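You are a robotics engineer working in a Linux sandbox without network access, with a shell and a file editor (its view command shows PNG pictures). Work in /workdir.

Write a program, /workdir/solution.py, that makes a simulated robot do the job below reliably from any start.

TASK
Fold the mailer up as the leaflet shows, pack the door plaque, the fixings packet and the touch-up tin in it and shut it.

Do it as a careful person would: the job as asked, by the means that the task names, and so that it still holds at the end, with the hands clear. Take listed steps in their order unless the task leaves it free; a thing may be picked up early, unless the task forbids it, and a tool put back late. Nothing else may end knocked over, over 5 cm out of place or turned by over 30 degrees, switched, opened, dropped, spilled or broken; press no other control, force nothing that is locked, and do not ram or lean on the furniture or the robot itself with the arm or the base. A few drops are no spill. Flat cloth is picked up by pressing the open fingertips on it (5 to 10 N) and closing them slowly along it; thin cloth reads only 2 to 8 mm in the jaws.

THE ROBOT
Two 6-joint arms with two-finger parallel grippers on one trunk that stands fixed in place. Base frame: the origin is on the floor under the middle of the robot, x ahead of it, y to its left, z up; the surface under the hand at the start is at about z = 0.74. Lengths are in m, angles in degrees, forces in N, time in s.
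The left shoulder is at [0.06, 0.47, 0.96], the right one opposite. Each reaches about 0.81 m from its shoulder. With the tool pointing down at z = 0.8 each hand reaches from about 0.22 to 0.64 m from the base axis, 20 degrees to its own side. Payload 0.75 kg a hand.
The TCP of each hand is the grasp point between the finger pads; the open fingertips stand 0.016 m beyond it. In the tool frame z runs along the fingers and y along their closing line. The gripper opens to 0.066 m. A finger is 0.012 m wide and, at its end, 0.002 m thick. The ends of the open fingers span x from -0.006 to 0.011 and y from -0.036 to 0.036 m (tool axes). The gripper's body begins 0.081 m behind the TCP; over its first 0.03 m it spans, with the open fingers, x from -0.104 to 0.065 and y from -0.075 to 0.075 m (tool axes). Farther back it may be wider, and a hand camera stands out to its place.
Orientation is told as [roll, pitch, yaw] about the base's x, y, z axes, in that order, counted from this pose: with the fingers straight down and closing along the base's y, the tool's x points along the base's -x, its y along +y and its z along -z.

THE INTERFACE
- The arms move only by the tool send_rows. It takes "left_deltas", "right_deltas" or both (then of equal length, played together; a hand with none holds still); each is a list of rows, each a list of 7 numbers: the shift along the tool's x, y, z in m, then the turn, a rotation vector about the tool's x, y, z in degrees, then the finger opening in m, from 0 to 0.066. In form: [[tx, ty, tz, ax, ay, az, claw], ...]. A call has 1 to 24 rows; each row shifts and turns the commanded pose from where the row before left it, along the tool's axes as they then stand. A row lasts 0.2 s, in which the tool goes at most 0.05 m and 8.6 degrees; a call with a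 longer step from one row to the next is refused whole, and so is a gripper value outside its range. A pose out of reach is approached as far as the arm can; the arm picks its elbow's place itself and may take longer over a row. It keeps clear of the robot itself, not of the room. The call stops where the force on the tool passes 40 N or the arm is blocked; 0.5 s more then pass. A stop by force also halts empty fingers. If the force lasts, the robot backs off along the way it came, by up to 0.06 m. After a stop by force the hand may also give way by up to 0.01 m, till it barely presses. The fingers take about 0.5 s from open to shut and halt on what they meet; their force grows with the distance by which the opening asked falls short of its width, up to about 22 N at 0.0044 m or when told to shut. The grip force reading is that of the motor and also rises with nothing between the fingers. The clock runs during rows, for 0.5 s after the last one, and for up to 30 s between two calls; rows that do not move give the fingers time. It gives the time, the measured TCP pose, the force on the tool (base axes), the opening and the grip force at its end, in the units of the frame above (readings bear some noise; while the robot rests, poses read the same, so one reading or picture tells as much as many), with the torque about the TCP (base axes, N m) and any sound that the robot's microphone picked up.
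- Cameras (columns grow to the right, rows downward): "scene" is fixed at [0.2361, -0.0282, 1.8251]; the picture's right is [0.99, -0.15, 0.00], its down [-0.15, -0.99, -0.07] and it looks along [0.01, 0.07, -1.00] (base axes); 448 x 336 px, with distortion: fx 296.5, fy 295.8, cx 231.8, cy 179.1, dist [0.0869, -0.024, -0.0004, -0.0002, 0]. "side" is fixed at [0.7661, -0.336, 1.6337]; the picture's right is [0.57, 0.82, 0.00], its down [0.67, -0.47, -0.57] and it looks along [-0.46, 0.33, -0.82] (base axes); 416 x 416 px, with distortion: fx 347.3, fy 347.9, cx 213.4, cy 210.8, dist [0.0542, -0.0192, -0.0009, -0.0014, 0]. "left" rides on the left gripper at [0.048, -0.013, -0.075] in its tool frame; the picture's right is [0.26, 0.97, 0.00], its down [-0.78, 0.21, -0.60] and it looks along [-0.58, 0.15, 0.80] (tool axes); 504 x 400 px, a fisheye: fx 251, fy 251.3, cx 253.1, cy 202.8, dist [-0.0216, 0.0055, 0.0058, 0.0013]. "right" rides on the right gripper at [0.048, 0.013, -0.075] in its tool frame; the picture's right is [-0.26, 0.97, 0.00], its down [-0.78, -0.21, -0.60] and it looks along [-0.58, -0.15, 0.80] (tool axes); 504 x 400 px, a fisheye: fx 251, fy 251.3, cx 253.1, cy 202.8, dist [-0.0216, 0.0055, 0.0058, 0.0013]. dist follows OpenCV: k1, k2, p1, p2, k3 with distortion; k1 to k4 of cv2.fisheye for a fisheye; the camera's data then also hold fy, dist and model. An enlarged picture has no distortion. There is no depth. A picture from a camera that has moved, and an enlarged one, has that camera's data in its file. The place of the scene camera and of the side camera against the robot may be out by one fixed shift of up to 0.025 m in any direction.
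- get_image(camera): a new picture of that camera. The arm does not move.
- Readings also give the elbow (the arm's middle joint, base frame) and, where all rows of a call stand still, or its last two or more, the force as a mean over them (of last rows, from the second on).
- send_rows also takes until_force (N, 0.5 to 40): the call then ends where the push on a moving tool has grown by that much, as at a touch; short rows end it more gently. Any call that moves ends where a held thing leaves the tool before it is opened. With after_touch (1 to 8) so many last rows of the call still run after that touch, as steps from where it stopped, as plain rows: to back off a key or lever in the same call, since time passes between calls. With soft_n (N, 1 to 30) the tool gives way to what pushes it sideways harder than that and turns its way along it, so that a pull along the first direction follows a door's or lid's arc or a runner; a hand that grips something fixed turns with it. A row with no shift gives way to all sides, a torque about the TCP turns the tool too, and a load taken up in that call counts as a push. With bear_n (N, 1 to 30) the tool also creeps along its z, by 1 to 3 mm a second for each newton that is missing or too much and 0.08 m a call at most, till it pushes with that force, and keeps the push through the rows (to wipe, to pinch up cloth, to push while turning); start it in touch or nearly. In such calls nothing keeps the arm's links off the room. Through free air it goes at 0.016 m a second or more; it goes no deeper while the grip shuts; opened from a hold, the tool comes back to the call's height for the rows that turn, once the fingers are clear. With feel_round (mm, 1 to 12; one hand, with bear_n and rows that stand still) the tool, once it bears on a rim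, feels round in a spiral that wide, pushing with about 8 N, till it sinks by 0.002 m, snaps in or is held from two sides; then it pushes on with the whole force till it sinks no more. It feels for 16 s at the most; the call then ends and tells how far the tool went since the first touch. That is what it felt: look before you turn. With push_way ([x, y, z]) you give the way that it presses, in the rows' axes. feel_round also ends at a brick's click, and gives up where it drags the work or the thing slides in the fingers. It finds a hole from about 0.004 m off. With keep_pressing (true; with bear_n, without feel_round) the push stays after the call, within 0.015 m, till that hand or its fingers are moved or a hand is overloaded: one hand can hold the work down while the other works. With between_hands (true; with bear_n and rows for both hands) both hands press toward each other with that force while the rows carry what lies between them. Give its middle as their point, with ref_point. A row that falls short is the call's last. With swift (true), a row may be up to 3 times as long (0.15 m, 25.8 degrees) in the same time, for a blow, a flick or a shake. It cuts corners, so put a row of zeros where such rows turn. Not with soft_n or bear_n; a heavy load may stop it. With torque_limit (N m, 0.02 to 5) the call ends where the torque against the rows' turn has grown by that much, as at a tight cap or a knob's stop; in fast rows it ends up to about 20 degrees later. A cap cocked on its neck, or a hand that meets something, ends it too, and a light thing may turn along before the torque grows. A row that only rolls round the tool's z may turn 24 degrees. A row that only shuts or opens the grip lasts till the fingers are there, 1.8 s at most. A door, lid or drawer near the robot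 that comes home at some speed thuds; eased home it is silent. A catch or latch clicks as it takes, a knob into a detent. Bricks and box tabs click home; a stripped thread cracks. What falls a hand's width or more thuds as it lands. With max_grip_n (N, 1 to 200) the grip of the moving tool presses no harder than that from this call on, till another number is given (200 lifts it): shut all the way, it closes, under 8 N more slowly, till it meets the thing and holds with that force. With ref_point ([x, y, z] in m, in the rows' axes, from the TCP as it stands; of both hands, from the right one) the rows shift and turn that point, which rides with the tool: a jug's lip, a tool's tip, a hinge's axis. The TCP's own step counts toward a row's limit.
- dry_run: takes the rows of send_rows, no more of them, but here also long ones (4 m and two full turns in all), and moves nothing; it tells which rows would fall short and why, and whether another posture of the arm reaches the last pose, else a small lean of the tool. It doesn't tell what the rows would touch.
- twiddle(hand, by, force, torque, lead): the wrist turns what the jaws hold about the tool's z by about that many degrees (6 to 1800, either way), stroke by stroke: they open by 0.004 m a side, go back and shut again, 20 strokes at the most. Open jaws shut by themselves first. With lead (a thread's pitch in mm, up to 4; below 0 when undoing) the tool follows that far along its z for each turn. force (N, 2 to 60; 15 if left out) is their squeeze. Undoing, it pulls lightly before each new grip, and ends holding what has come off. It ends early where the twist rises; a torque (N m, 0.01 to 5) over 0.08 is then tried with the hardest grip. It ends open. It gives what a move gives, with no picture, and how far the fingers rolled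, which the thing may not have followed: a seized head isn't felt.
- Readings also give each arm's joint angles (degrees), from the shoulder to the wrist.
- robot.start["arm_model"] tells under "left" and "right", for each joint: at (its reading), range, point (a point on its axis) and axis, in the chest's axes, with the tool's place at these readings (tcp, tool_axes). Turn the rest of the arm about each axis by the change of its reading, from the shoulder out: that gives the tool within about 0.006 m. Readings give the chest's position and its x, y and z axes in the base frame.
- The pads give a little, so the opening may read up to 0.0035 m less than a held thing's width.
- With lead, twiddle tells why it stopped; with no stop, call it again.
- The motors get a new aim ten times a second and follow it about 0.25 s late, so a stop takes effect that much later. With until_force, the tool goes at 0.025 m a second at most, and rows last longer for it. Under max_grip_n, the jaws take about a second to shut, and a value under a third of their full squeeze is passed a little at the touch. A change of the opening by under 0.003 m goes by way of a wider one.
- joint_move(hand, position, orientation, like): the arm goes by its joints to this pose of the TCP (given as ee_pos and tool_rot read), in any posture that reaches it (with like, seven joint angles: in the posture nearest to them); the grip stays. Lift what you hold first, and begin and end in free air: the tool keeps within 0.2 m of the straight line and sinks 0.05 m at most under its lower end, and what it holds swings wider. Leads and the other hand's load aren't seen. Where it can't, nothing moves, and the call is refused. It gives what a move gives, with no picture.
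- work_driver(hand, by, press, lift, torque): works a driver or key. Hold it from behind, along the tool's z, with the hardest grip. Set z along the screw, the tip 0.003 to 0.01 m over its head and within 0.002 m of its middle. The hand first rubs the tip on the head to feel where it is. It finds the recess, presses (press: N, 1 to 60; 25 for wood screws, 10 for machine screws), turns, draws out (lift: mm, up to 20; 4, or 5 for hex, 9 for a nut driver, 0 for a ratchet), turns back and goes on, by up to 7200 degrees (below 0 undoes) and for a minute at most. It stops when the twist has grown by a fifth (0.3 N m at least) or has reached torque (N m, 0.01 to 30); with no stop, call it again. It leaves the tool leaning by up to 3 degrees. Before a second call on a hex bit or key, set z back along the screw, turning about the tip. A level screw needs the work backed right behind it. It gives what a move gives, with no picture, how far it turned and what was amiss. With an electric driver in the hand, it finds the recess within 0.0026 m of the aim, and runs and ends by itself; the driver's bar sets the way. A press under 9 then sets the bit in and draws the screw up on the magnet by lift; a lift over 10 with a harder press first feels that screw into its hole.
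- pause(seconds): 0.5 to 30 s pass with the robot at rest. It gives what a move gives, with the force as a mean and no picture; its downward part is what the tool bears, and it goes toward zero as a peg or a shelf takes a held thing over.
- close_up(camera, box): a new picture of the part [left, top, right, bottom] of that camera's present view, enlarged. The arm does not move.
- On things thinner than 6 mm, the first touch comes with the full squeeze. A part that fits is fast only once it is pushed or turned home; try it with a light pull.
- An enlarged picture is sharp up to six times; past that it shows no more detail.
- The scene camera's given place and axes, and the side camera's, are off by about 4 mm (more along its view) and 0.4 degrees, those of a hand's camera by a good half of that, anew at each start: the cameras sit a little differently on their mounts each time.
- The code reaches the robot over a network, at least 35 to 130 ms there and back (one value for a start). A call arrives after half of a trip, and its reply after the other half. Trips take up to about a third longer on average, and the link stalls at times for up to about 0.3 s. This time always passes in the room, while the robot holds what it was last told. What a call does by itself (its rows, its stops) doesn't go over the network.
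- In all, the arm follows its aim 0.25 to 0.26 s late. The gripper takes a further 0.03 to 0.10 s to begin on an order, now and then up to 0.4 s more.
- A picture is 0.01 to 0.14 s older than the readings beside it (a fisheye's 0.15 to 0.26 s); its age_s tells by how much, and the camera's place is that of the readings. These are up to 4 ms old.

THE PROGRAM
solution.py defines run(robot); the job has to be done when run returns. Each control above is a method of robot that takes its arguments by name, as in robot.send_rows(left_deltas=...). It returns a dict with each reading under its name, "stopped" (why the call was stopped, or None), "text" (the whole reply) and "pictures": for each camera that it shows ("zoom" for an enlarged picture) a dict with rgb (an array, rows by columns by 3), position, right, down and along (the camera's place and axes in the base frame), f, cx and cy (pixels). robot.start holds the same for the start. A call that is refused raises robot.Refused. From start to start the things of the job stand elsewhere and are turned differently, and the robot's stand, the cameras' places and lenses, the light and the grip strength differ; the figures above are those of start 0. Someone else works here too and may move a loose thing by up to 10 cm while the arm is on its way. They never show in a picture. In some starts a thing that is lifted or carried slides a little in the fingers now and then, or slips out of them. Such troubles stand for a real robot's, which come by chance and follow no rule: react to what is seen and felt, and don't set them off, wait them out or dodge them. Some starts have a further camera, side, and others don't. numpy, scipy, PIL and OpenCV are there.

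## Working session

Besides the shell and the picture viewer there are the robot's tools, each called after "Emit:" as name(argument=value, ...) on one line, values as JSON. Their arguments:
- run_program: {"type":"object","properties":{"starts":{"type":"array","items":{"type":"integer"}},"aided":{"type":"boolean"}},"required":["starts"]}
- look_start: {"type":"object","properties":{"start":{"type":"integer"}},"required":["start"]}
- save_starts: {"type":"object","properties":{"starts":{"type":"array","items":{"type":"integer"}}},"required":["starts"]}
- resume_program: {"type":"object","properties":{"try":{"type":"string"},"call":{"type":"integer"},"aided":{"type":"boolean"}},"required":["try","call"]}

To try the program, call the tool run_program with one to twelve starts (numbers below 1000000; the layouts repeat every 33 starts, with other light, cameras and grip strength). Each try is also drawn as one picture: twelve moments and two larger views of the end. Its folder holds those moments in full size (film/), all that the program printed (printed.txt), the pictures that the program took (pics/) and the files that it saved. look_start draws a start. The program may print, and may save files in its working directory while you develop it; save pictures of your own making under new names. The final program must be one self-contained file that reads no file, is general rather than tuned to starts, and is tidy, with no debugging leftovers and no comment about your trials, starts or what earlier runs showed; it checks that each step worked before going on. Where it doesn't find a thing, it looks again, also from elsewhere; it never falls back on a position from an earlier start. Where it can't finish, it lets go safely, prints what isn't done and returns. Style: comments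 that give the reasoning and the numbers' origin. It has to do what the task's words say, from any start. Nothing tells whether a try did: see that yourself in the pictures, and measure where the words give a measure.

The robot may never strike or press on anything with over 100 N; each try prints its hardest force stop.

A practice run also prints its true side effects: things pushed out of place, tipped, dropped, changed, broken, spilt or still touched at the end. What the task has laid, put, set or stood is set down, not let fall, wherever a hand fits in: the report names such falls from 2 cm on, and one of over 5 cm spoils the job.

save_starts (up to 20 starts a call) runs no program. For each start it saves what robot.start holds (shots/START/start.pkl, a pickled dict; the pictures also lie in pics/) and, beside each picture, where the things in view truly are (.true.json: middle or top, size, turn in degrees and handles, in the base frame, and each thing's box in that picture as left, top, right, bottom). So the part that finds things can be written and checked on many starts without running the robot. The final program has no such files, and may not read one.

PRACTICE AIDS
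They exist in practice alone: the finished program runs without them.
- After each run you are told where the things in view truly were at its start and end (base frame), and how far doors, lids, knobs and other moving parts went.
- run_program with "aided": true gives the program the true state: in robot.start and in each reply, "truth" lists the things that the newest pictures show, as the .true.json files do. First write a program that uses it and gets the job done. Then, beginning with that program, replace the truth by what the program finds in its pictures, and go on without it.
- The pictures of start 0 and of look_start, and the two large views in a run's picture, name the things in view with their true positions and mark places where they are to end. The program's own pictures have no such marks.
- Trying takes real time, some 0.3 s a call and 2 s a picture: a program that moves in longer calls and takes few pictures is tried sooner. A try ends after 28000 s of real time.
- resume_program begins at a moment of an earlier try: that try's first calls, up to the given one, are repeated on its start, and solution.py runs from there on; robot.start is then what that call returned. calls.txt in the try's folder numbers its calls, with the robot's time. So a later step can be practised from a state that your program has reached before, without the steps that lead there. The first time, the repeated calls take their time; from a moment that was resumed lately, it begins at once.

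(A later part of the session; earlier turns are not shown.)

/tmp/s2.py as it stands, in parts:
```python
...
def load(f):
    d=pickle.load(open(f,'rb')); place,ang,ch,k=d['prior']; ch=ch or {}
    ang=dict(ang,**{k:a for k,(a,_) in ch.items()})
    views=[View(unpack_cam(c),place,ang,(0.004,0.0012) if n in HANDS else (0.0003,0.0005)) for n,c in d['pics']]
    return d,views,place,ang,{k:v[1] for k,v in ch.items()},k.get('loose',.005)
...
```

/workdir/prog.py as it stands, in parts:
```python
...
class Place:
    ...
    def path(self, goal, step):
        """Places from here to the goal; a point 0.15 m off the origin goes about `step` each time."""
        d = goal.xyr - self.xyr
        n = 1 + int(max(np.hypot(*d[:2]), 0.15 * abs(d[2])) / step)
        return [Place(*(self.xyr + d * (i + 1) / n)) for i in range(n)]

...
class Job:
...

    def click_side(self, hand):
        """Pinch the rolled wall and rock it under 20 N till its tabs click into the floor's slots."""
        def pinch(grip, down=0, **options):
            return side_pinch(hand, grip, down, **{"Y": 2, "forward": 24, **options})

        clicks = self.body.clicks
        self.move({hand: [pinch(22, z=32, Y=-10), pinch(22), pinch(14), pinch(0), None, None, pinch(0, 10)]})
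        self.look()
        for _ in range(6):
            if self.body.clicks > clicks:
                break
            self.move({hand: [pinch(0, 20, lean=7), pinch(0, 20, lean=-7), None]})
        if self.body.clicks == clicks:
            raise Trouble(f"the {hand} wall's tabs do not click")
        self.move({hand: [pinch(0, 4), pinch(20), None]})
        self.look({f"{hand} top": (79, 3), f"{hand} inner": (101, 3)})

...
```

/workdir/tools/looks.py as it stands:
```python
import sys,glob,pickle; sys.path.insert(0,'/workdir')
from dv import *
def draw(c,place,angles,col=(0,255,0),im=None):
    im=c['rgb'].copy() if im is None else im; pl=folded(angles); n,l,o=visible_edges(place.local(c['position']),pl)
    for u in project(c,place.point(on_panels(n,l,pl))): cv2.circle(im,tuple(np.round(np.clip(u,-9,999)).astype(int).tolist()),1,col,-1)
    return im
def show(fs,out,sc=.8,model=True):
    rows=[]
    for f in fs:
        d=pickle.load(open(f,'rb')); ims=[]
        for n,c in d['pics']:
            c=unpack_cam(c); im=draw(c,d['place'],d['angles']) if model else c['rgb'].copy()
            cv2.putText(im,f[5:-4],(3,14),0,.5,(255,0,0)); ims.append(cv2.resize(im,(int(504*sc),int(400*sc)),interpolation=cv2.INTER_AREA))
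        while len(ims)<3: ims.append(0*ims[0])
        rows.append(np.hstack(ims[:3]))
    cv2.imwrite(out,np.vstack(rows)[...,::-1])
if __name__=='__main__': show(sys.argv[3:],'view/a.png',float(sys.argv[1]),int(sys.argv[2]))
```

View /workdir/view/a.png

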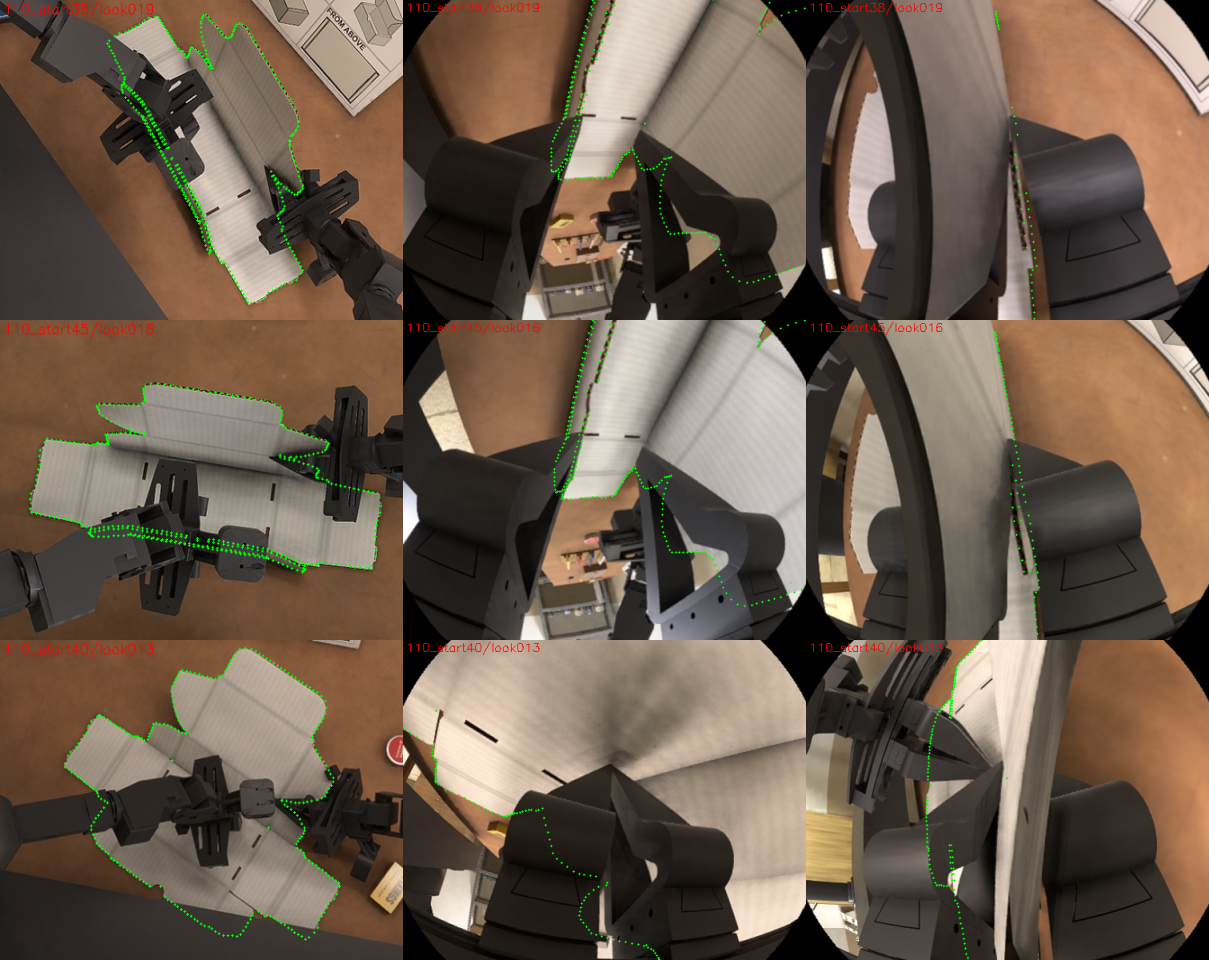

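```bash
cd /workdir; ls runs/110_start40 runs/110_start40/film runs/110_start40/pics | head -60; grep -h 'pinch_back:1480' runs/110_*/log.txt | cut -c1-150;  grep -h 'raise_front:1517' runs/110_*/log.txt | cut -c1-170; grep 'fold_ear:1535' runs/110_*/log.txt | grep -v '    ' | cut -c9-150
```

```text
runs/110_start40:
calls.txt
ck_clear_table.pkl
ck_drag_blank.pkl
ck_lift_back.pkl
ck_pry_wing.pkl
ck_survey.pkl
film
film.png
item003.pkl
item004.pkl
item005.pkl
item006.pkl
item007.pkl
log.txt
look001.pkl
look002.pkl
look008.pkl
look009.pkl
look010.pkl
look011.pkl
look012.pkl
look013.pkl
pics
printed.txt
solution.py

runs/110_start40/film:
00_0s.png
01_12s.png
02_26s.png
03_31s.png
04_43s.png
05_57s.png
06_62s.png
07_76s.png
08_88s.png
09_100s.png
10_117s.png
11_125s.png

runs/110_start40/pics:
000_left.json
000_left.png
000_right.json
000_right.png
000_scene.json
000_scene.png
000_side.json
000_side.png
002_zoom.json
002_zoom.png
003_zoom.json
003_zoom.png
004_zoom.json
004_zoom.png
007_left.json
007_left.png
008_right.json
008_right.png
#16 pinch_back:1480 173s moved[1,-1,0] err[-1.4  0.8  0. ] Rw=4(+8) back=56(+1) sh0.86/148
#20 pinch_back:1480 183s moved[0,-1,0] err[-0.   0.7 -0.1] Rw=-3(+16) back=56(+0) sh0.92/130
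#13 pinch_back:1480 140s moved[0,-1,0] err[ 0.   0.7 -0.1] back=56(+0) sh0.88/129
#14 pinch_back:1480 156s moved[0,0,0] err[-0.5  0.3 -0.1] Rw=3(+9) back=56(+1) lid=-5(+0) sh0.91/141
#16 pinch_back:1480 127s moved[0,-1,0] err[0.1 0.1 0. ] back=54(+0) sh0.93/138
#13 pinch_back:1480 123s moved[-1,1,-1] err[0.1 0.1 0. ] back=58(-10) lid=-18(+18) sh0.77/132
#13 pinch_back:1480 148s moved[0,0,0] err[ 0.4  0.1 -0.1] Rw=-1(+10) back=56(+1) sh0.88/127
#13 pinch_back:1480 134s moved[0,-1,0] err[ 0.1  0.6 -0. ] Rw=-4(+14) back=54(+1) sh0.91/122
#16 pinch_back:1480 156s moved[-1,0,0] err[ 0.3  0.1 -0. ] Rw=3(+6) back=54(-0) lid=-5(+2) sh0.93/123
#23 pinch_back:1480 198s moved[0,-1,0] err[-0.3  0.9 -0.1] Rw=1(+12) back=56(-0) lid=-4(+1) sh0.91/133
#22 pinch_back:1480 215s moved[-1,-1,0] err[ 0.2  0.7 -0. ] Rw=9(+7) back=55(+1) sh0.92/144
#19 pinch_back:1480 180s moved[0,-1,0] err[-0.   0.3  0. ] Rw=2(+10) back=55(+0) sh0.91/125
#19 raise_front:1517 218s moved[3,2,-1] err[-0.8  0.2 -0. ] front=86(-0) back=90(+0) Rfe=-12(+1) Lfe=-12(-0) sh0.87/162
#23 raise_front:1517 229s moved[2,5,-1] err[-0.1 -0.  -0.1] Rw=4(+8) front=87(-0) back=89(+1) Rfe=-16(+1) Lfe=-16(+4) sh0.85/187
#16 raise_front:1517 185s moved[0,5,-2] err[ 0.3  0.1 -0.1] front=87(+0) back=88(+0) Rfe=-17(+0) Lfe=-17(+5) sh0.64/136
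#17 raise_front:1517 200s moved[2,0,0] err[-0.5 -0.3 -0.1] Rw=2(+9) front=88(-0) back=88(+0) Rfe=-19(+0) Lfe=-19(+7) sh0.74/108
#19 raise_front:1517 173s moved[0,1,-2] err[ 0.  -0.8 -0.1] front=86(-11) back=84(+0) Rfe=-12(+0) Lfe=-12(+0) sh0.80/113
#16 raise_front:1517 194s moved[1,4,-1] err[0.3 1.  0.3] Rw=0(+8) front=87(-3) back=90(+0) Rfe=-17(-3) Lfe=-17(+5) sh0.49/43
#16 raise_front:1517 179s moved[2,5,-1] err[-0.  -0.4 -0. ] Rw=1(+8) front=86(-11) back=89(-0) Rfe=-12(+0) Lfe=-12(+0) sh0.85/137
#19 raise_front:1517 201s moved[-1,-1,0] err[ 0.1 -0.3  0. ] front=86(-3) back=88(+0) Rfe=-13(+1) Lfe=-13(+1) sh0.82/132
#26 raise_front:1517 243s moved[1,2,-1] err[ 0.1  0.  -0.1] Rw=2(+11) front=86(+0) back=89(+0) Rfe=-14(-1) Lfe=-14(+2) sh0.76/125
#25 raise_front:1517 263s moved[-2,-11,-2] err[-1.2  0.5 -0. ] TILT1 back=78(+1) front=87(+1) Rfe=-15(+6) Lfe=-15(+5) sh0.85/117
#22 raise_front:1517 225s moved[1,2,-1] err[ 0.2 -0.1 -0.1] Rw=2(+11) front=86(+0) back=88(+1) Rfe=-12(-0) Lfe=-12(+0) sh0.83/140
_start22/log.txt:#20 fold_ear:1535 238s moved[6,-2,2] err[-1.5 -0.3 -0. ] Lfe=85(-0) sh0.71/134
_start22/log.txt:#21 fold_ear:1535 256s moved[2,-1,1] err[-1.   0.2 -0.1] Lbe=89(-0) sh0.74/148
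_start22/log.txt:#28 fold_ear:1535 318s moved[0,-2,-1] err[-1.6  1.9 -0.3]  sh0.59/88
_start22/log.txt:#29 fold_ear:1535 343s moved[1,-1,1] err[-0.8  0.2  0.1] Rfe=91(+1) sh0.76/133
_start30/log.txt:#24 fold_ear:1535 250s moved[3,1,2] err[-0.5 -0.7 -0. ] Rw=4(+8) Lfe=91(+0) sh0.91/230
_start30/log.txt:#25 fold_ear:1535 268s moved[0,-1,1] err[ 0. -0.  0.] Rw=4(+7) Lbe=91(-0) sh0.73/193
_start30/log.txt:#32 fold_ear:1535 327s moved[-1,-4,0] err[-1.3  1.4  0.2] TILT1 Lt=95(-15) Li=86(+17) back=86(+1) sh0.73/151
_start30/log.txt:#33 fold_ear:1535 352s moved[1,-1,1] err[-1.1  0.3  0. ] TILT1 Lt=95(-15) Li=86(+17) Rfe=90(-0) sh0.76/166
_start31/log.txt:#17 fold_ear:1535 205s moved[7,-1,4] err[ 0.2 -0.7 -0.1] Lfe=91(+1) sh0.64/153
_start31/log.txt:#18 fold_ear:1535 223s moved[0,-1,1] err[ 0.3 -0.2 -0.1] Lbe=90(-0) sh0.65/156
_start31/log.txt:#25 fold_ear:1535 283s moved[-3,-3,-1] err[-1.3 -0.   0.4] TILT1 Li=94(+7) Lt=86(-8) sh0.51/74
_start31/log.txt:#26 fold_ear:1535 308s moved[0,2,1] err[-0.6 -0.7  0.1] TILT1 Li=94(+7) Lt=87(-8) Rfe=91(+0) sh0.66/94
_start33/log.txt:#18 fold_ear:1535 220s moved[7,-5,4] err[-0.5 -0.6  0.1] Rw=5(+4) Lfe=67(+0) sh0.90/184
_start41/log.txt:#17 fold_ear:1535 216s moved[2,-3,2] err[ 0.3 -1.4 -0.1] Rw=0(+8) Lfe=93(+1) sh0.72/141
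_start41/log.txt:#18 fold_ear:1535 234s moved[1,-1,2] err[ 0.5 -0.9 -0.1] Rw=0(+4) Lbe=91(-0) sh0.72/146
_start41/log.txt:#25 fold_ear:1535 298s moved[1,-1,0] err[-1.6 -0.1  0. ] TILT1  sh0.81/129
_start41/log.txt:#26 fold_ear:1535 323s moved[1,0,0] err[-1.1 -0.3  0.1] Lt=83(-5) Rfe=92(-0) sh0.84/156
_start47/log.txt:#20 fold_ear:1535 221s moved[1,-1,1] err[ 0.3 -1.1  0. ] Lfe=89(+0) sh0.89/178
_start47/log.txt:#21 fold_ear:1535 238s moved[0,1,0] err[ 0.6 -0.9  0. ] Lbe=88(-0) sh0.92/207
_start50/log.txt:#27 fold_ear:1535 265s moved[2,-3,2] err[ 0.2 -0.2 -0.1] Rw=2(+10) Lfe=92(+0) sh0.89/180
_start50/log.txt:#28 fold_ear:1535 283s moved[0,0,0] err[ 0.4 -0.2 -0. ] Rw=2(+10) Lbe=91(-0) sh0.86/191
_start50/log.txt:#35 fold_ear:1535 346s moved[-1,-3,-1] err[-0.5  0.3  0. ]  sh0.77/147
_start50/log.txt:#36 fold_ear:1535 372s moved[0,1,1] err[-0.4  0.2 -0.1] Rfe=93(+0) sh0.76/152
_start61/log.txt:#26 fold_ear:1535 284s moved[18,-2,8] err[-0.6 -0.2 -0.1] Rw=18(-8) Lfe=62(-0) Rfe=-15(+2) sh0.92/233
_start61/log.txt:#27 fold_ear:1535 302s moved[0,-1,1] err[-0.1 -0.6 -0.1] Rw=18(-7) Lfe=92(-1) sh0.94/224
_start61/log.txt:#28 fold_ear:1535 320s moved[0,0,0] err[ 0.1 -0.1  0. ] Rw=18(-6) Lbe=93(-0) sh0.93/235
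_start9/log.txt:#23 fold_ear:1535 247s moved[3,-1,2] err[-0.5 -0.6 -0. ] Rw=2(+10) Lfe=91(+1) sh0.74/200
_start9/log.txt:#24 fold_ear:1535 265s moved[2,-2,2] err[ 0.1 -0.2 -0.2] Rw=2(+10) Lbe=89(-0) sh0.74/206
_start9/log.txt:#31 fold_ear:1535 325s moved[-1,-1,0] err[-0.5  0.6  0.1] TILT1  sh0.65/136
_start9/log.txt:#32 fold_ear:1535 350s moved[-1,1,1] err[-0.4 -0.1  0. ] Li=96(+5) Lt=84(-5) Rfe=89(+0) sh0.71/140
```

```bash
cd /workdir; for s in 33 61 47 31; do echo "=== $s"; grep -A14 '^== raise_front' runs/110_start$s/log.txt | cut -c1-230 | sed 's/lid=[^ ]* //; s/tuck=[^ ]* //; s/Lw=[^ ]* //; s/Rbe=[^ ]* //;s/Lbe=[^ ]* //'; done
```

```text
=== 33
== raise_front 133
    fold_ear:1529 206s L[-188.8  -85.1   86.5] e[3,2,4] g40.3 F[1,4,6] R[76.8 55.9 57.1] e[4,2,0] g2.2 F[1,-1,26] Rw=2.3 back=87.6 Lfe=-19.3 Rfe=-19.3  [381,3]-96.0
    fold_ear:1530 207s L[-130.8 -105.5   21.5] e[1,2,4] g39.1 F[-10,-12,13] R[76.7 55.9 57. ] e[4,2,-1] g2.2 F[-1,-1,26] Lfe=-19.4 Rw=2.3 back=87.6 Rfe=-19.3  [381,3]-96.0
    fold_ear:1531 208s L[-132.4 -105.7   16.8] e[0,2,0] g40.2 F[-5,-9,7] R[76.6 55.9 57. ] e[4,2,-1] g2.2 F[0,-1,27] Lfe=-16.7 Rw=2.3 back=87.6 Rfe=-19.3  [381,3]-96.0
    fold_ear:1531 209s L[-131.2 -108.3   18.6] e[1,-1,2] g40.2 F[3,10,-12] R[76.6 55.9 57. ] e[4,2,-1] g2.2 F[0,-1,27] Lfe=-16.7 Rw=2.4 back=87.6 Rfe=-19.3  [381,3]-96.0
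    fold_ear:1531 210s L[-131.  -107.5   17.7] e[1,0,1] g39.9 F[-5,-11,8] R[76.6 55.9 57.1] e[4,2,-1] g2.2 F[-1,-1,28] Lfe=-16.3 Rw=2.4 back=87.5 Rfe=-19.3  [381,3]-96.0
    fold_ear:1532 215s L[-68.5 -43.1  32.3] e[-6,9,-4] g16.8 F[-14,-3,5] R[78.3 57.4 57.1] e[5,4,0] g3.2 F[3,0,27] Lfe=120 Rw=7.3 back=86.4 front=89.1  [373,-3]-91.0
    fold_ear:1533 218s L[-68.2 -43.4  32.1] e[-6,9,-4] g16.8 F[-14,-2,7] R[78.5 57.6 57. ] e[6,4,-1] g3.2 F[3,0,28] Lfe=120 Rw=7.2 back=86.3 front=87.7  [373,-3]-91.0
    fold_ear:1534 220s L[-171.8  -62.5   82.9] e[1,0,4] g49.1 F[4,11,-9] R[78.4 57.4 57. ] e[5,4,-1] g2.4 F[2,0,27] Rw=5.6 back=86.4 Lfe=66.8  [376,-2]-92.0
#18 fold_ear:1535 220s moved[7,-5,4] err[-0.5 -0.6  0.1] Rw=5(+4) Lfe=67(+0) sh0.90/184
FAILED Trouble('the left hand cannot reach [0.3 0.2 0.8]')
  File "/workdir/prog.py", line 1580, in left_side
    self.fold_ear("left", "front", via=[way((-120, -70, 140), *leaning(25, 190, 50), 40)])
    ~~~~~~~~~~~~~^^^^^^^^^^^^^^^^^^^^^^^^^^^^^^^^^^^^^^^^^^^^^^^^^^^^^^^^^^^^^^^^^^^^^^^^^
  File "/workdir/prog.py", line 1530, in fold_ear
=== 61
== raise_front 171
    fold_ear:1529 269s L[-189.4  -96.8   84.1] e[3,-9,2] g39.6 F[1,2,5] R[77.6 66.6 57.9] e[1,1,0] g4.3 F[-1,0,26] Rw=14.3 back=77.4 Lfe=-15.2 Rfe=-15.2 t1 [371,12]-98.0
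    fold_ear:1530 271s L[-129.9  -97.9   25.9] e[2,9,9] g39.0 F[-14,-10,14] R[78.2 67.5 57.6] e[2,2,0] g4.4 F[-1,-1,24] Lfe=-6.9 Rw=15.1 back=77 Rfe=-15.2  [370,10]-97.0
    fold_ear:1531 272s L[-128.2 -120.4   17.8] e[4,-13,0] g39.5 F[1,4,4] R[78.2 67.6 57.7] e[2,2,0] g4.4 F[-1,-2,26] Rw=15.2 Lfe=-11.1 back=76.9 Rfe=-15.2  [370,9]-97.0
    fold_ear:1531 273s L[-131.2 -107.3   16.7] e[1,0,0] g39.5 F[-3,-8,7] R[78.3 67.7 57.7] e[2,3,0] g4.4 F[-1,-1,26] Lfe=-11.1 Rw=15.2 back=76.9 Rfe=-15.2  [370,9]-97.0
    fold_ear:1531 274s L[-129.9 -107.6   19.9] e[2,0,2] g39.5 F[-2,-7,7] R[78.3 67.8 57.7] e[2,3,0] g4.4 F[-1,-1,26] Lfe=-11.1 Rw=15.2 back=76.8 Rfe=-15.2  [370,9]-97.0
    fold_ear:1532 279s L[-64.  -57.1  29.6] e[-2,-5,-7] g18.0 F[-12,0,9] R[84.7 76.2 57.2] e[9,11,0] g4.4 F[7,3,26] Lfe=108.9 Rw=17.7 back=77.6 front=92.7  [368,-5]-90.0
    fold_ear:1533 282s L[-63.6 -57.7  29.3] e[-1,-5,-7] g17.7 F[-10,0,6] R[84.6 76.2 57.2] e[9,11,0] g4.5 F[5,4,26] Lfe=109.1 Rw=17.7 back=77.6 front=92.7  [367,-6]-90.0
    fold_ear:1534 284s L[-173.8  -70.9   84.8] e[-1,-9,6] g49.8 F[4,11,-9] R[84.4 76.  57.2] e[8,11,0] g4.5 F[5,2,27] Rw=17.7 back=77.7 Lfe=61.9 Rfe=-15.2  [367,-6]-90.0
#26 fold_ear:1535 284s moved[18,-2,8] err[-0.6 -0.2 -0.1] Rw=18(-8) Lfe=62(-0) Rfe=-15(+2) sh0.92/233
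    fold_ear:1530 288s L[-127.6 -107.    18.1] e[5,0,1] g40.1 F[-6,-6,7] R[76.6 68.  57.2] e[10,9,0] g4.5 F[5,2,26] Rw=17.7 Lfe=61.9 back=77.7 Rfe=-15.2  [367,-5]-90.0
    fold_ear:1531 289s L[-137.9 -117.9   14.1] e[-6,-10,-3] g40.1 F[2,2,3] R[76.6 67.9 57.2] e[10,9,0] g4.5 F[5,1,26] Rw=17.7 Lfe=61.9 back=77.7 Rfe=-15.2  [367,-5]-90.0
    fold_ear:1531 290s L[-124.7  -99.1   29.9] e[7,8,13] g40.1 F[-3,-1,-10] R[76.4 68.  57.3] e[9,9,0] g4.5 F[5,1,25] Rw=17.7 Lfe=61.9 back=77.7 Rfe=-15.2  [367,-5]-90.0
    fold_ear:1531 291s L[-138.5 -119.8   15.8] e[-6,-12,-1] g40.1 F[3,2,5] R[76.4 68.  57.3] e[9,9,0] g4.5 F[5,2,26] Rw=17.7 Lfe=61.9 back=77.7 Rfe=-15.2  [367,-5]-90.0
    fold_ear:1532 296s L[-57.4 -51.2  35.1] e[5,1,-1] g16.6 F[-8,-4,6] R[76.1 67.7 57.3] e[9,9,0] g4.5 F[4,2,26] Lfe=161 Rw=17.7 front=89.4 back=77.9  [366,-5]-90.0
=== 47
== raise_front 136
    fold_ear:1529 206s L[-190.3  -92.6   81.9] e[2,0,2] g40.4 F[2,2,4] R[78.3 54.8 58.3] e[2,1,1] g1.9 F[2,-2,31] Rw=2.4 back=87.9 Lfe=-13.2 Rfe=-13.2  [373,8]-95.0
    fold_ear:1530 208s L[-130.5 -107.3   17.8] e[2,1,4] g40.4 F[-5,-6,8] R[78.3 54.9 58.3] e[2,1,1] g1.9 F[1,-1,31] Lfe=-13.2 Rw=2.4 back=87.8 Rfe=-13.2  [373,8]-95.0
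    fold_ear:1531 209s L[-132.3 -109.2   12.1] e[0,-1,-1] g40.4 F[-2,-7,7] R[78.3 54.9 58.3] e[2,1,1] g1.9 F[1,-2,30] Rw=2.4 Lfe=-13.2 back=87.8 Rfe=-13.2  [373,8]-95.0
    fold_ear:1531 210s L[-131.  -107.7   16.6] e[1,1,3] g40.4 F[1,-1,-9] R[78.3 54.9 58.3] e[2,1,1] g1.9 F[1,-1,30] Lfe=-13.2 Rw=2.5 back=87.8 Rfe=-13.2  [373,8]-95.0
    fold_ear:1531 210s L[-134.  -108.6   10.9] e[-2,0,-3] g40.4 F[2,4,4] R[78.2 55.  58.2] e[2,1,1] g1.9 F[1,-2,30] Rw=2.5 Lfe=-13.2 back=87.8 Rfe=-13.2  [373,8]-95.0
    fold_ear:1532 216s L[-60.5 -54.1  32.5] e[2,0,-4] g16.5 F[-4,-2,5] R[78.3 55.  58.1] e[2,1,1] g1.9 F[1,-1,30] Lfe=159.1 Rw=3.1 front=86.3 back=87.8  [372,7]-94.0
    fold_ear:1533 218s L[-60.2 -54.1  32.3] e[2,1,-4] g16.5 F[-4,-2,5] R[78.3 55.  58.1] e[2,1,1] g1.9 F[0,-1,31] Lfe=159.1 Rw=3.1 front=86.2 back=87.7  [372,7]-94.0
    fold_ear:1534 221s L[-174.3  -69.3   78.6] e[-1,-2,1] g49.6 F[4,10,-9] R[78.3 55.  58. ] e[2,1,0] g1.9 F[1,0,30] Rw=2.9 back=87.8 Lfe=89.2 Rfe=-13.2  [372,7]-94.0
#20 fold_ear:1535 221s moved[1,-1,1] err[ 0.3 -1.1  0. ] Lfe=89(+0) sh0.89/178
    fold_ear:1530 225s L[-129.4   91.8   24.5] e[2,-1,-6] g40.4 F[-4,-11,7] R[78. 56. 58.] e[3,1,0] g1.9 F[-1,0,30] Rw=2.7 back=87.8  [372,7]-94.0
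    fold_ear:1531 226s L[-130.2   93.7   33.2] e[1,1,2] g40.4 F[1,-2,-8] R[77.9 56.  58. ] e[3,1,0] g1.9 F[0,-1,30] Rw=2.7 back=87.8  [372,7]-95.0
    fold_ear:1531 227s L[-132.2   90.9   25.5] e[-1,-2,-5] g40.4 F[0,0,4] R[77.9 56.  58. ] e[3,1,0] g1.9 F[1,-1,30] Rw=2.7 back=87.8  [372,7]-95.0
    fold_ear:1531 228s L[-132.    93.    33.2] e[-1,0,2] g40.4 F[0,4,-8] R[77.9 56.  58. ] e[3,1,0] g1.9 F[0,-1,30] Rw=2.6 back=87.8  [373,7]-95.0
    fold_ear:1532 233s L[-65.3  48.6  26.4] e[1,-1,-6] g15.1 F[-7,-10,6] R[78.  55.9 57.9] e[3,1,0] g1.9 F[1,1,30] Rw=3.4 back=87.8 Lfe=89.1  [371,6]-94.0
=== 31
== raise_front 121
    fold_ear:1529 190s L[-190.8  -88.8   82.8] e[1,-1,1] g40.0 F[1,1,5] R[75.3 54.4 57.9] e[2,5,0] g2.0 F[-1,1,29] Rw=6.7 back=88.2 Lfe=-17 Rfe=-17  [385,4]-99.0
    fold_ear:1530 192s L[-133.6 -102.2   22. ] e[-1,5,5] g38.4 F[-16,-14,18] R[75.6 54.6 57.8] e[3,5,0] g1.9 F[-1,2,28] Lfe=-16.3 Rw=6.7 back=88.2 Rfe=-17  [384,4]-99.0
    fold_ear:1531 193s L[-131.5 -111.5   13.5] e[1,-4,-3] g38.9 F[-6,1,9] R[75.9 54.7 57.6] e[3,5,0] g2.2 F[-1,1,28] Lfe=-19.5 Rw=6.7 back=88.3 Rfe=-17  [384,3]-98.0
    fold_ear:1531 194s L[-134.2 -103.9   16.8] e[-2,4,0] g39.7 F[0,-3,-9] R[75.8 54.6 57.6] e[3,5,0] g2.2 F[0,1,28] Lfe=-11 Rw=6.7 back=88.3 Rfe=-17  [384,3]-98.0
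    fold_ear:1531 195s L[-128.8 -113.8   16.6] e[3,-6,0] g39.0 F[-5,2,8] R[75.8 54.5 57.3] e[3,5,0] g2.2 F[-1,1,27] Lfe=-17.7 Rw=6.7 back=88.3 Rfe=-17  [382,2]-97.0
    fold_ear:1532 200s L[-55.8 -57.3  30.2] e[6,-5,-6] g16.5 F[0,6,4] R[78.6 57.8 56.9] e[6,8,-1] g1.8 F[3,1,28] Lfe=160.5 Rw=6.8 front=89.3 back=89.5  [384,-3]-95.0
    fold_ear:1533 203s L[-55.8 -58.3  29.7] e[6,-6,-7] g16.5 F[0,4,3] R[78.6 57.7 56.9] e[6,8,-1] g1.8 F[2,1,28] Lfe=161.4 Rw=6.8 front=88.6 back=89.6  [384,-3]-95.0
    fold_ear:1534 205s L[-174.   -66.2   78.5] e[-1,-3,0] g49.1 F[3,11,-8] R[78.5 57.6 56.8] e[6,8,-1] g1.8 F[2,0,28] Rw=6.8 back=89.7 Lfe=90.6 Rfe=-17  [384,-3]-96.0
#17 fold_ear:1535 205s moved[7,-1,4] err[ 0.2 -0.7 -0.1] Lfe=91(+1) sh0.64/153
    fold_ear:1530 209s L[-123.1   88.7   23.4] e[8,-3,-9] g40.2 F[-5,-12,7] R[75.4 54.  56.7] e[6,7,-1] g1.8 F[2,2,28] Rw=6.8 back=89.7  [384,-3]-96.0
    fold_ear:1531 210s L[-129.6   90.5   34.1] e[2,-1,2] g40.3 F[6,14,-11] R[75.3 53.9 56.7] e[6,7,-1] g1.8 F[3,1,28] Rw=6.8 back=89.7  [384,-3]-96.0
    fold_ear:1531 211s L[-132.7   90.2   22.9] e[-1,-2,-9] g40.3 F[1,4,4] R[75.3 53.9 56.7] e[6,7,-1] g1.8 F[3,2,27] Rw=6.8 back=89.7  [384,-2]-96.0
    fold_ear:1531 212s L[-127.6   89.1   33.5] e[4,-3,1] g40.3 F[0,-4,-7] R[75.3 53.9 56.5] e[6,7,-1] g1.8 F[3,2,27] Rw=6.8 back=89.7  [384,-2]-96.0
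    fold_ear:1532 218s L[-65.1  44.4  22.1] e[1,-4,-10] g11.9 F[-6,-8,7] R[75.3 53.5 56.1] e[6,7,-1] g2.0 F[3,0,26] Rw=6.8 back=89.6 Lfe=90.5  [381,-4]-94.0
```

```bash
cd /workdir; for s in 47 61 9 22 30 31 41 50; do echo "=== $s"; grep -E 'click_side|roll_side' runs/110_start$s/log.txt | head -14| cut -c1-230 | sed 's/lid=[^ ]* //; s/tuck=[^ ]* //; s/Lw=[^ ]* //; s/Rbe=[^ ]* //;s/Rfe=[^ ]* //;s/Rw=[^ ]* //;s/click_side//'; done
```

```text
=== 47
#23 roll_side:1560 256s moved[-3,3,-1] err[ 0.9 -1.1  0.1] TILT1 Li=107(+1) Lo=90(+1) Lt=66(+6) sh0.79/105
    :1568 259s L[-89.3   0.5  30.4] e[1,-2,0] g8.1 F[6,0,23] R[77.7 56.5 57.4] e[2,1,0] g2.1 F[1,3,33] Lfe=89.5 Lbe=89.6 back=86.8 front=81.4  [369,8]-95.0
#24 :1569 259s moved[-1,2,-1] err[ 0.3 -1.4  0.1]  sh0.72/71
    :1573 262s L[-88.4  -0.8  29.1] e[2,-3,-1] g9.4 F[-14,-15,31] R[78.2 56.9 57.3] e[2,1,0] g2.1 F[0,4,32] Lfe=90 Lbe=90 back=87 front=81.7  [369,8]-95.0
    :1573 264s L[-88.3  -0.7  27.2] e[2,-3,-3] g9.3 F[-10,-10,28] R[78.1 56.9 57.4] e[2,1,0] g2.1 F[1,3,32] Lfe=90 Lbe=89.9 back=87.1 front=81.9  [369,8]-95.0
    :1573 266s L[-88.5  -0.3  25.6] e[2,-2,-5] g9.4 F[-9,-10,26] R[78.  56.8 57.4] e[2,1,0] g2.1 F[2,3,32] Lfe=90 Lbe=90 back=87.1 front=82.1  [369,8]-95.0
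    :1573 268s L[-88.6  -0.6  23.8] e[2,-3,-7] g9.4 F[-7,-8,23] R[77.8 56.6 57.4] e[2,1,0] g2.1 F[1,3,33] Lfe=90 Lbe=89.9 back=87.2 front=82.3  [369,8]-95.0
    :1573 270s L[-88.9  -0.8  22.4] e[1,-3,-8] g9.4 F[-6,-5,20] R[77.7 56.5 57.4] e[1,0,0] g2.1 F[1,2,32] Lfe=90 Lbe=89.9 back=87.3 front=82.4  [369,8]-94.0
    :1573 272s L[-88.8  -1.5  20.6] e[1,-3,-10] g9.4 F[-4,-6,19] R[77.4 56.  57.8] e[1,0,0] g2.1 F[0,1,31] Lfe=90 Lbe=89.9 back=87.5 front=82.7  [369,9]-94.0
    self.("left")
  File "/workdir/prog.py", line 1575, in 
=== 61
   >> roll_side:1559 338.3 ['stopped in row 9 (left hand): the held thing left the tool; the commanded pose is now the measured one']
#30 roll_side:1560 340s moved[-3,4,-2] err[ 0.9 -0.8  0.4] TILT4 Li=103(+5) Lo=90(-1) Lt=69(+3) sh0.56/39
    :1568 344s L[-89.7   3.1  28.5] e[0,1,-2] g8.1 F[12,7,21] R[76.5 55.6 56.3] e[4,1,-1] g2.4 F[2,-2,27] Lfe=89.5 Lbe=89.5 back=89.3 front=81.9  [367,-7]-91.0
#31 :1569 344s moved[-1,3,-2] err[ 0.7 -0.1  0. ]  sh0.66/91
   >> :1573 346.8 ['stopped in row 8 (left hand): the force on the tool passed its limit at 40 N (the readings are from after the ']
    :1573 347s L[-91.5  -5.9  27.3] e[-1,-8,-3] g9.1 F[-1,-1,4] R[73.1 52.5 56. ] e[2,-1,-1] g2.3 F[0,2,1] Lfe=90 Lbe=89.9 back=89.5 front=82  [364,-5]-91.0
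    :1573 348s L[-91.5  -5.5  26.7] e[-1,-7,-4] g9.6 F[14,-3,30] R[73.1 53.1 55.6] e[2,0,-2] g2.3 F[-2,-4,22] Lfe=90 Lbe=89.9 back=89.5 front=82  [364,-5]-91.0
    :1573 350s L[-91.4  -5.1  24.8] e[-1,-7,-6] g9.5 F[-17,-11,29] R[73.3 53.5 55.7] e[2,0,-2] g2.4 F[0,-5,24] Lfe=90 Lbe=89.9 back=89.1 front=82.1  [364,-5]-91.0
    :1573 352s L[-92.3  -5.5  23.1] e[-2,-7,-7] g9.3 F[-17,-13,28] R[72.4 52.7 55.7] e[1,-1,-2] g2.4 F[-1,-8,22] Lfe=90 Lbe=89.9 back=88.9 front=82.2  [363,-4]-91.0
    :1573 354s L[-92.4  -5.6  21.5] e[-2,-7,-9] g9.4 F[-13,-10,26] R[72.3 52.8 55.7] e[1,-1,-2] g2.4 F[-1,-6,22] Lfe=90 Lbe=90 back=88.8 front=82.3  [363,-4]-91.0
    :1573 356s L[-93.4  -7.1  19.6] e[-3,-9,-11] g9.8 F[-17,-13,26] R[71.4 51.7 55.2] e[0,-2,-2] g2.4 F[-3,-4,23] Lfe=90 Lbe=90 back=88.7 front=82.4  [362,-3]-91.0
    :1573 358s L[-93.4  -6.9  18.2] e[-3,-8,-12] g9.9 F[-16,-11,24] R[71.5 51.9 55.2] e[0,-2,-2] g2.4 F[-2,-7,21] Lfe=90 Lbe=90 back=88.6 front=82.6  [362,-3]-91.0
    self.("left")
  File "/workdir/prog.py", line 1575, in 
=== 9
   >> roll_side:1559 282.9 ['stopped in row 11 (left hand): the held thing left the tool; the commanded pose is now the measured one']
#26 roll_side:1560 284s moved[-2,-1,0] err[ 0.7  0.4 -0. ] Li=103(+5) Lt=71(+2) Lo=90(+0) sh0.62/99
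    :1568 288s L[-90.1   2.7  28.2] e[0,1,-2] g8.5 F[13,7,22] R[75.3 54.3 56.7] e[0,1,-1] g2.3 F[-2,0,30] Lfe=89.5 Lbe=89.5 back=89.3 front=85.2  [376,4]-94.0
#27 :1569 288s moved[-2,2,-1] err[ 0.6 -0.2 -0. ] sh0.61/97
   >> :1573 290.4 ['heard: click, click']
    :1573 290s L[-89.3  -1.3  26.4] e[1,-3,-4] g9.5 F[-15,-12,32] R[75.  54.3 56.7] e[0,1,-1] g2.3 F[-2,0,30] Lfe=90 Lbe=89.9 back=89.5 front=85.2  [376,4]-94.0
    :1576 293s L[-89.3   4.7  31.7] e[1,3,2] g19.5 F[-3,-2,-9] R[75.  54.2 56.8] e[0,1,-1] g2.3 F[-1,0,31] Lbe=89.5 Lfe=89.5 back=89.4  [376,4]-94.0
#28 :1577 293s moved[-1,0,0] err[ 0.4 -0.1 -0.1] Li=99(+2) Lt=80(-1) sh0.60/105
   >> roll_side:1559 366.9 ['stopped in row 8 (right hand): the held thing left the tool; the commanded pose is now the measured one']
#34 roll_side:1560 368s moved[-1,1,1] err[-1.   3.3  0.7] TILT2 Li=94(+8) Lt=87(-7) Ri=103(+5) Ro=90(-1) Rt=71(+1) sh0.62/51
    :1568 372s L[-87.5   3.8  33.3] e[0,1,3] g8.9 F[2,2,24] R[89.   0.1 24.7] e[-1,-2,-5] g8.4 F[-7,4,18] Lfe=89.4 Lbe=89.4  [382,6]-84.0
#35 :1569 372s moved[1,0,2] err[-0.1  1.5  0.1] Li=94(+8) Lt=87(-7) sh0.79/91
   >> :1573 375.1 ['heard: click, click']
    :1573 375s L[-88.2   5.   32.9] e[0,2,3] g8.9 F[2,4,24] R[88.4 -4.7 23.2] e[-2,-6,-7] g9.4 F[13,-15,28] Lfe=89.4 Lbe=89.4  [382,6]-84.0
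=== 22
#23 roll_side:1560 274s moved[-1,-2,0] err[-0.5 -0.1  0.1] Lt=66(+7) Li=107(+1) Lo=90(+0) sh0.66/75
    :1568 277s L[-90.   -0.3  28.5] e[0,-2,-1] g8.1 F[13,4,20] R[75.1 55.  56. ] e[3,0,-1] g2.1 F[0,3,27] Lfe=89.6 Lbe=89.6 back=89.1 front=82.3  [380,-8]-94.0
#24 :1569 277s moved[0,2,-1] err[-0.5 -0.5  0. ]  sh0.59/84
    :1573 280s L[-89.5  -2.5  27.1] e[1,-4,-3] g9.3 F[-10,-11,29] R[75.2 54.9 55.9] e[3,0,-1] g2.1 F[0,3,27] Lfe=90 Lbe=89.9 back=89.3 front=82.4  [380,-8]-94.0
    :1573 282s L[-89.5  -2.5  25.2] e[1,-4,-5] g9.2 F[-8,-8,25] R[75.1 54.8 55.9] e[2,0,-1] g2.1 F[0,2,28] Lfe=90 Lbe=89.9 back=89.3 front=82.6  [380,-8]-94.0
   >> :1573 283.6 ['heard: click, click']
    :1573 284s L[-89.6  -2.6  23.6] e[1,-4,-7] g9.3 F[-8,-8,23] R[75.1 54.7 55.9] e[3,0,-1] g2.1 F[0,1,27] Lfe=90 Lbe=89.9 back=89.3 front=82.8  [380,-8]-94.0
    :1576 286s L[-91.2   4.6  32. ] e[-1,3,2] g20.6 F[0,0,-9] R[75.1 54.7 55.9] e[2,0,-1] g2.1 F[0,1,28] Lbe=89.5 Lfe=89.5 back=89.3  [380,-8]-94.0
#25 :1577 286s moved[0,1,0] err[-0.5 -0.5  0. ] Li=102(-1) Lt=78(+1) sh0.55/75
   >> roll_side:1559 359.3 ['stopped in row 7 (right hand): the held thing left the tool; the commanded pose is now the measured one']
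#31 roll_side:1560 361s moved[2,2,1] err[-1.3  0.1  0.1] Rt=68(+4) Ri=105(+3) Ro=90(-0) sh0.64/76
    :1568 364s L[-88.    6.6  33.8] e[-1,4,4] g8.6 F[-5,1,22] R[88.3  2.5 31.5] e[-2,0,1] g8.3 F[-14,9,24] Lfe=89.5 Lbe=89.5  [382,3]-85.0
#32 :1569 364s moved[1,1,1] err[-1.2 -1.8 -0.1]  sh0.54/47
   >> :1573 367.2 ['heard: click, click']
=== 30
   >> roll_side:1559 286.3 ['stopped in row 11 (left hand): the held thing left the tool; the commanded pose is now the measured one']
#27 roll_side:1560 287s moved[-2,4,-1] err[-0.1 -0.9  0.2] TILT1 Li=97(+11) Lo=89(+0) Lt=74(-5) back=91(-4) sh0.84/116
   >> :1568 291.1 ['heard: click, click']
    :1568 291s L[-91.   -0.7  29.6] e[-1,-3,0] g8.7 F[11,4,27] R[74.7 52.5 58. ] e[1,1,1] g2.5 F[-9,10,24] Lfe=89.5 Lbe=89.5 back=91.2 front=85.1  [394,3]-99.0
#28 :1569 291s moved[-2,4,-3] err[ 0.  -0.5  0.2] Li=100(+8) Lt=81(-12) sh0.83/140
    :1576 294s L[-86.1   6.3  36.7] e[4,4,7] g20.4 F[1,-1,-8] R[74.3 52.4 58. ] e[1,1,1] g2.3 F[-6,7,27] Lbe=89.5 Lfe=89.6 back=91.2  [392,2]-98.0
#29 :1577 294s moved[1,-1,1] err[-0.6 -0.5  0. ] Lt=81(-3) Li=99(+2) sh0.82/134
   >> roll_side:1559 369.1 ['stopped in row 11 (right hand): the held thing left the tool; the commanded pose is now the measured one']
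#35 roll_side:1560 371s moved[2,1,1] err[-1.1  2.8  0.2] Lt=95(-15) Li=86(+17) Ri=101(+12) Ro=89(+1) Rt=73(+5) sh0.77/82
    :1568 380s L[-87.9   7.9  34.6] e[2,1,5] g8.7 F[6,3,25] R[88.4  0.3 21.7] e[-2,-2,-8] g8.6 F[-18,10,14] Lbe=89.4 Lfe=89.4  [385,1]-87.0
#36 :1569 380s moved[1,-1,1] err[-0.6  0.8  0. ] Ri=105(+6) Lt=95(-15) Li=86(+17) sh0.73/79
   >> :1573 382.4 ['heard: click, click']
    :1573 382s L[-87.7   9.5  34.4] e[3,1,4] g8.6 F[7,3,25] R[88.5 -5.2 20. ] e[-2,-7,-11] g9.8 F[9,-8,24] Lbe=89.4 Lfe=89.4  [383,0]-88.0
    :1576 385s L[-88.4   9.4  34.4] e[2,1,4] g8.6 F[4,1,27] R[89.1  6.  34.3] e[-1,4,4] g20.4 F[-2,0,-7] Lbe=89.4 Lfe=89.5 t1 [383,0]-88.0
=== 31
   >> roll_side:1559 240.9 ['stopped in row 11 (left hand): the held thing left the tool; the commanded pose is now the measured one']
#20 roll_side:1560 242s moved[-2,3,-1] err[ 0.4 -0.8  0. ] Li=99(+9) Lo=89(+0) Lt=73(-2) sh0.47/58
    :1568 245s L[-90.4  -4.4  26.1] e[0,-6,-4] g8.3 F[0,-5,25] R[75.9 53.  52.9] e[6,3,-4] g2.1 F[-8,11,26] Lfe=89.5 Lbe=89.5 back=91 front=84.4  [388,-7]-98.0
#21 :1569 245s moved[-1,3,-2] err[ 0.1 -0.9  0.2]  sh0.46/56
   >> :1573 247.6 ['heard: click, click', 'stopped in row 7 (left hand): the force on the tool passed its limit at 40 N (the readings are from after the ']
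    :1573 248s L[-88.6  -8.3  22.2] e[-1,-10,-8] g8.3 F[9,5,2] R[75.7 52.9 52.3] e[6,3,-5] g2.0 F[1,-1,0] Lfe=89.5 Lbe=89.5 back=90.7 front=84.4  [388,-7]-98.0
    :1573 249s L[-89.   -8.4  21.9] e[1,-10,-9] g9.4 F[-12,-13,21] R[76.  52.9 52.5] e[6,3,-5] g2.0 F[1,3,20] Lfe=90 Lbe=89.9 back=90.7 front=84.4  [388,-7]-98.0
    :1576 251s L[-92.1   5.7  34.6] e[-2,4,5] g20.6 F[0,0,-8] R[75.8 52.8 52.5] e[6,3,-5] g1.8 F[2,2,21] Lbe=89.5 Lfe=89.5 back=90.6  [387,-8]-97.0
#22 :1577 251s moved[1,-1,1] err[ 0.  -0.5 -0.1] Lt=81(-2) Li=99(+2) sh0.40/42
   >> roll_side:1559 325.1 ['stopped in row 8 (right hand): the held thing left the tool; the commanded pose is now the measured one']
#28 roll_side:1560 326s moved[2,1,0] err[-0.2 -1.  -0. ] Li=93(+8) Lt=87(-8) Rt=68(+7) Ri=102(+6) Ro=89(+0) sh0.49/54
    :1568 330s L[-88.7  11.   32.9] e[0,0,3] g8.4 F[-10,-7,25] R[87.6  2.3 32.3] e[-3,0,2] g8.2 F[-11,6,23] Lbe=89.6 Lfe=89.6  [376,1]-87.0
#29 :1569 330s moved[0,3,1] err[-0.3 -1.1  0. ] Li=93(+8) Lt=87(-8) sh0.49/44
   >> :1573 333.1 ['heard: click, click']
=== 41
#20 roll_side:1560 254s moved[-1,5,0] err[-0.2 -2.9 -0.1] TILT3 Li=99(+9) Lo=89(+0) Lt=74(-2) back=91(-5) sh0.46/2
    :1568 258s L[-91.5   4.   33.2] e[-1,2,3] g10.8 F[1,-2,28] R[76.1 56.5 57.4] e[3,3,0] g2.6 F[3,2,29] Lfe=91.1 Lbe=91.7 back=88.3 front=84  [378,3]-96.0
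#21 :1569 258s moved[-2,6,-3] err[ 0.3 -1.5  0.1]  sh0.65/37
   >> :1573 260.4 ['heard: click, click', 'stopped in row 7 (left hand): the force on the tool passed its limit at 40 N (the readings are from after the ']
    :1573 260s L[-89.9  -4.4  31.5] e[-2,-6,1] g8.4 F[7,3,5] R[75.6 56.7 57.6] e[3,4,0] g2.6 F[1,-2,0] Lfe=89.5 Lbe=89.5 back=88.2 front=84  [378,3]-96.0
   >> :1573 261.8 ['stopped in row 3 (left hand): the force on the tool passed its limit at 40 N (the readings are from after the ']
    :1573 262s L[-89.8  -3.7  31. ] e[0,-6,0] g9.3 F[8,5,4] R[75.6 56.7 57.7] e[3,4,0] g2.6 F[1,-3,1] Lfe=90 Lbe=90 back=88.5 front=84  [379,3]-96.0
    :1573 263s L[-90.3  -3.5  30.5] e[0,-5,0] g9.3 F[-15,-21,27] R[75.7 56.9 57.4] e[3,4,0] g2.6 F[5,1,20] Lfe=90 Lbe=90 back=88.6 front=84  [379,3]-96.0
    :1576 264s L[-90.7   6.1  33.7] e[-1,4,4] g19.4 F[0,-1,-9] R[75.6 56.8 57.6] e[3,4,0] g2.7 F[7,0,21] Lbe=89.5 Lfe=89.5 back=88.6  [379,3]-96.0
#22 :1577 264s moved[0,3,0] err[-0.1 -1.5  0. ] Li=99(+2) Lt=80(-1) sh0.69/55
   >> roll_side:1559 341.0 ['stopped in row 11 (right hand): the held thing left the tool; the commanded pose is now the measured one']
#28 roll_side:1560 342s moved[1,2,1] err[-0.7  0.3  0.3] TILT1 Lt=84(-5) Ri=104(+4) Ro=90(-0) Rt=70(+0) sh0.60/65
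    :1568 346s L[-89.9   3.7  34. ] e[0,2,4] g8.7 F[-10,-4,26] R[88.9 -0.8 29.9] e[-2,-3,0] g8.2 F[-8,0,24] Lfe=89.4 Lbe=89.4  [381,3]-85.0
#29 :1569 346s moved[0,3,1] err[-0.2 -0.6  0. ] Lt=84(-6) sh0.73/81
=== 50
   >> roll_side:1559 301.0 ['stopped in row 11 (left hand): the held thing left the tool; the commanded pose is now the measured one']
   >> roll_side:1559 302.2 ['stopped in row 2 (left hand): the held thing left the tool; the commanded pose is now the measured one']
#30 roll_side:1560 303s moved[-1,1,0] err[ 0.1 -0.4 -0. ] Li=98(+10) Lt=74(-3) Lo=89(+1) sh0.65/92
    :1568 307s L[-89.8  -1.   30.5] e[1,-3,1] g8.4 F[4,0,21] R[76.6 54.9 56.9] e[2,0,-1] g2.4 F[-2,5,26] Lfe=89.5 Lbe=89.5 back=90.3 front=84.6  [378,-2]-96.0
#31 :1569 307s moved[-1,1,-1] err[ 0.2 -0.3  0. ] sh0.64/84
   >> :1573 310.1 ['heard: click, click']
    :1573 310s L[-89.7  -2.5  25.9] e[0,-4,-5] g9.6 F[-12,-10,26] R[76.4 54.5 56.8] e[2,0,-1] g2.4 F[-2,5,26] Lfe=90 Lbe=89.9 back=90.4 front=84.6  [378,-2]-96.0
    :1576 312s L[-87.6   3.7  34.1] e[2,2,4] g19.7 F[0,1,-8] R[76.4 54.2 56.9] e[2,0,-1] g2.0 F[-1,4,26] Lbe=89.5 Lfe=89.5 back=90.4  [377,-2]-95.0
#32 :1577 312s moved[1,-1,1] err[ 0.3 -0.2 -0.1] Li=99(+3) Lt=80(-1) sh0.60/72
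   >> roll_side:1559 389.3 ['stopped in row 8 (right hand): the held thing left the tool; the commanded pose is now the measured one']
#38 roll_side:1560 391s moved[0,2,2] err[-1.3  1.1  0.6] TILT2 Ri=101(+11) Ro=89(-1) Rt=72(+4) sh0.53/60
    :1568 395s L[-89.3   8.9  33.7] e[-1,2,4] g8.6 F[-1,0,20] R[89.1 -1.  28.2] e[-1,-3,-2] g8.2 F[-3,-2,21] Lbe=89.4 Lfe=89.4  [382,1]-84.0
#39 :1569 395s moved[0,3,2] err[-0.   0.9 -0.1] Rt=70(+5) sh0.72/77
    :1573 398s L[-89.4   7.6  33.5] e[-1,2,3] g8.6 F[-1,0,21] R[89.1 -5.7 23.7] e[-1,-8,-7] g9.7 F[17,-14,32] Lbe=89.4 Lfe=89.5  [382,1]-84.0
```

```bash
cd /workdir; cat > /tmp/f1.py <<'E'
import sys; sys.path.insert(0,'/workdir')
from dv import *
keys=sys.argv[2].split(',')
for r in sorted(glob.glob('runs/'+sys.argv[1])):
    o=''
    for f in sorted(glob.glob(r+'/look*.pkl')):
        d=pickle.load(open(f,'rb')); w=d['where'].split(':')[0]
        if w in sys.argv[3].split(','):
            o+=f' {w[:5]}:'+'/'.join(f"{d['now'].get(k,np.nan):.1f}" for k in keys)
    print(r[5:],o)
E
python3 /tmp/f1.py '110_*' front raise_front,fold_ear,hook_side,roll_side,click_side,hand_over
```

```text
110_start22  raise:85.7 fold_:nan fold_:nan hook_:nan roll_:82.4 click:82.3 click:nan hand_:82.8 fold_:82.8 fold_:83.4 hook_:83.3 roll_:nan click:nan click:nan
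110_start30  raise:87.0 fold_:nan fold_:nan hook_:nan roll_:85.2 click:85.1 click:nan hand_:85.1 fold_:85.1 fold_:86.2 hook_:86.2 roll_:nan click:nan click:nan
110_start31  raise:87.1 fold_:nan fold_:nan hook_:nan roll_:84.5 click:84.4 click:nan hand_:84.4 fold_:84.4 fold_:85.6 hook_:85.6 roll_:nan click:nan click:nan
110_start33  raise:87.5 fold_:nan
110_start38  raise:85.8
110_start40 
110_start41  raise:87.3 fold_:nan fold_:nan hook_:nan roll_:84.1 click:84.0 click:nan hand_:84.0 fold_:84.0 fold_:84.9 hook_:84.9 roll_:84.9 click:nan click:nan
110_start45  raise:86.0
110_start47  raise:86.1 fold_:nan fold_:nan hook_:nan roll_:80.7 click:81.5
110_start50  raise:86.4 fold_:nan fold_:nan hook_:nan roll_:84.6 click:84.6 click:nan hand_:84.6 fold_:84.6 fold_:85.2 hook_:85.2 roll_:85.2 click:nan click:nan
110_start61  raise:87.0 fold_:nan fold_:nan fold_:nan hook_:nan roll_:81.1 click:81.9
110_start9  raise:85.9 fold_:nan fold_:nan hook_:nan roll_:85.2 click:85.2 click:nan hand_:85.2 fold_:85.1 fold_:87.1 hook_:87.1 roll_:87.1 click:nan click:nan
```

```bash
cd /workdir; python3 tools/looks.py 0.8 0 runs/110_start47/look022.pkl runs/110_start47/look023.pkl runs/110_start47/look024.pkl
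```

```text
(no output)
```

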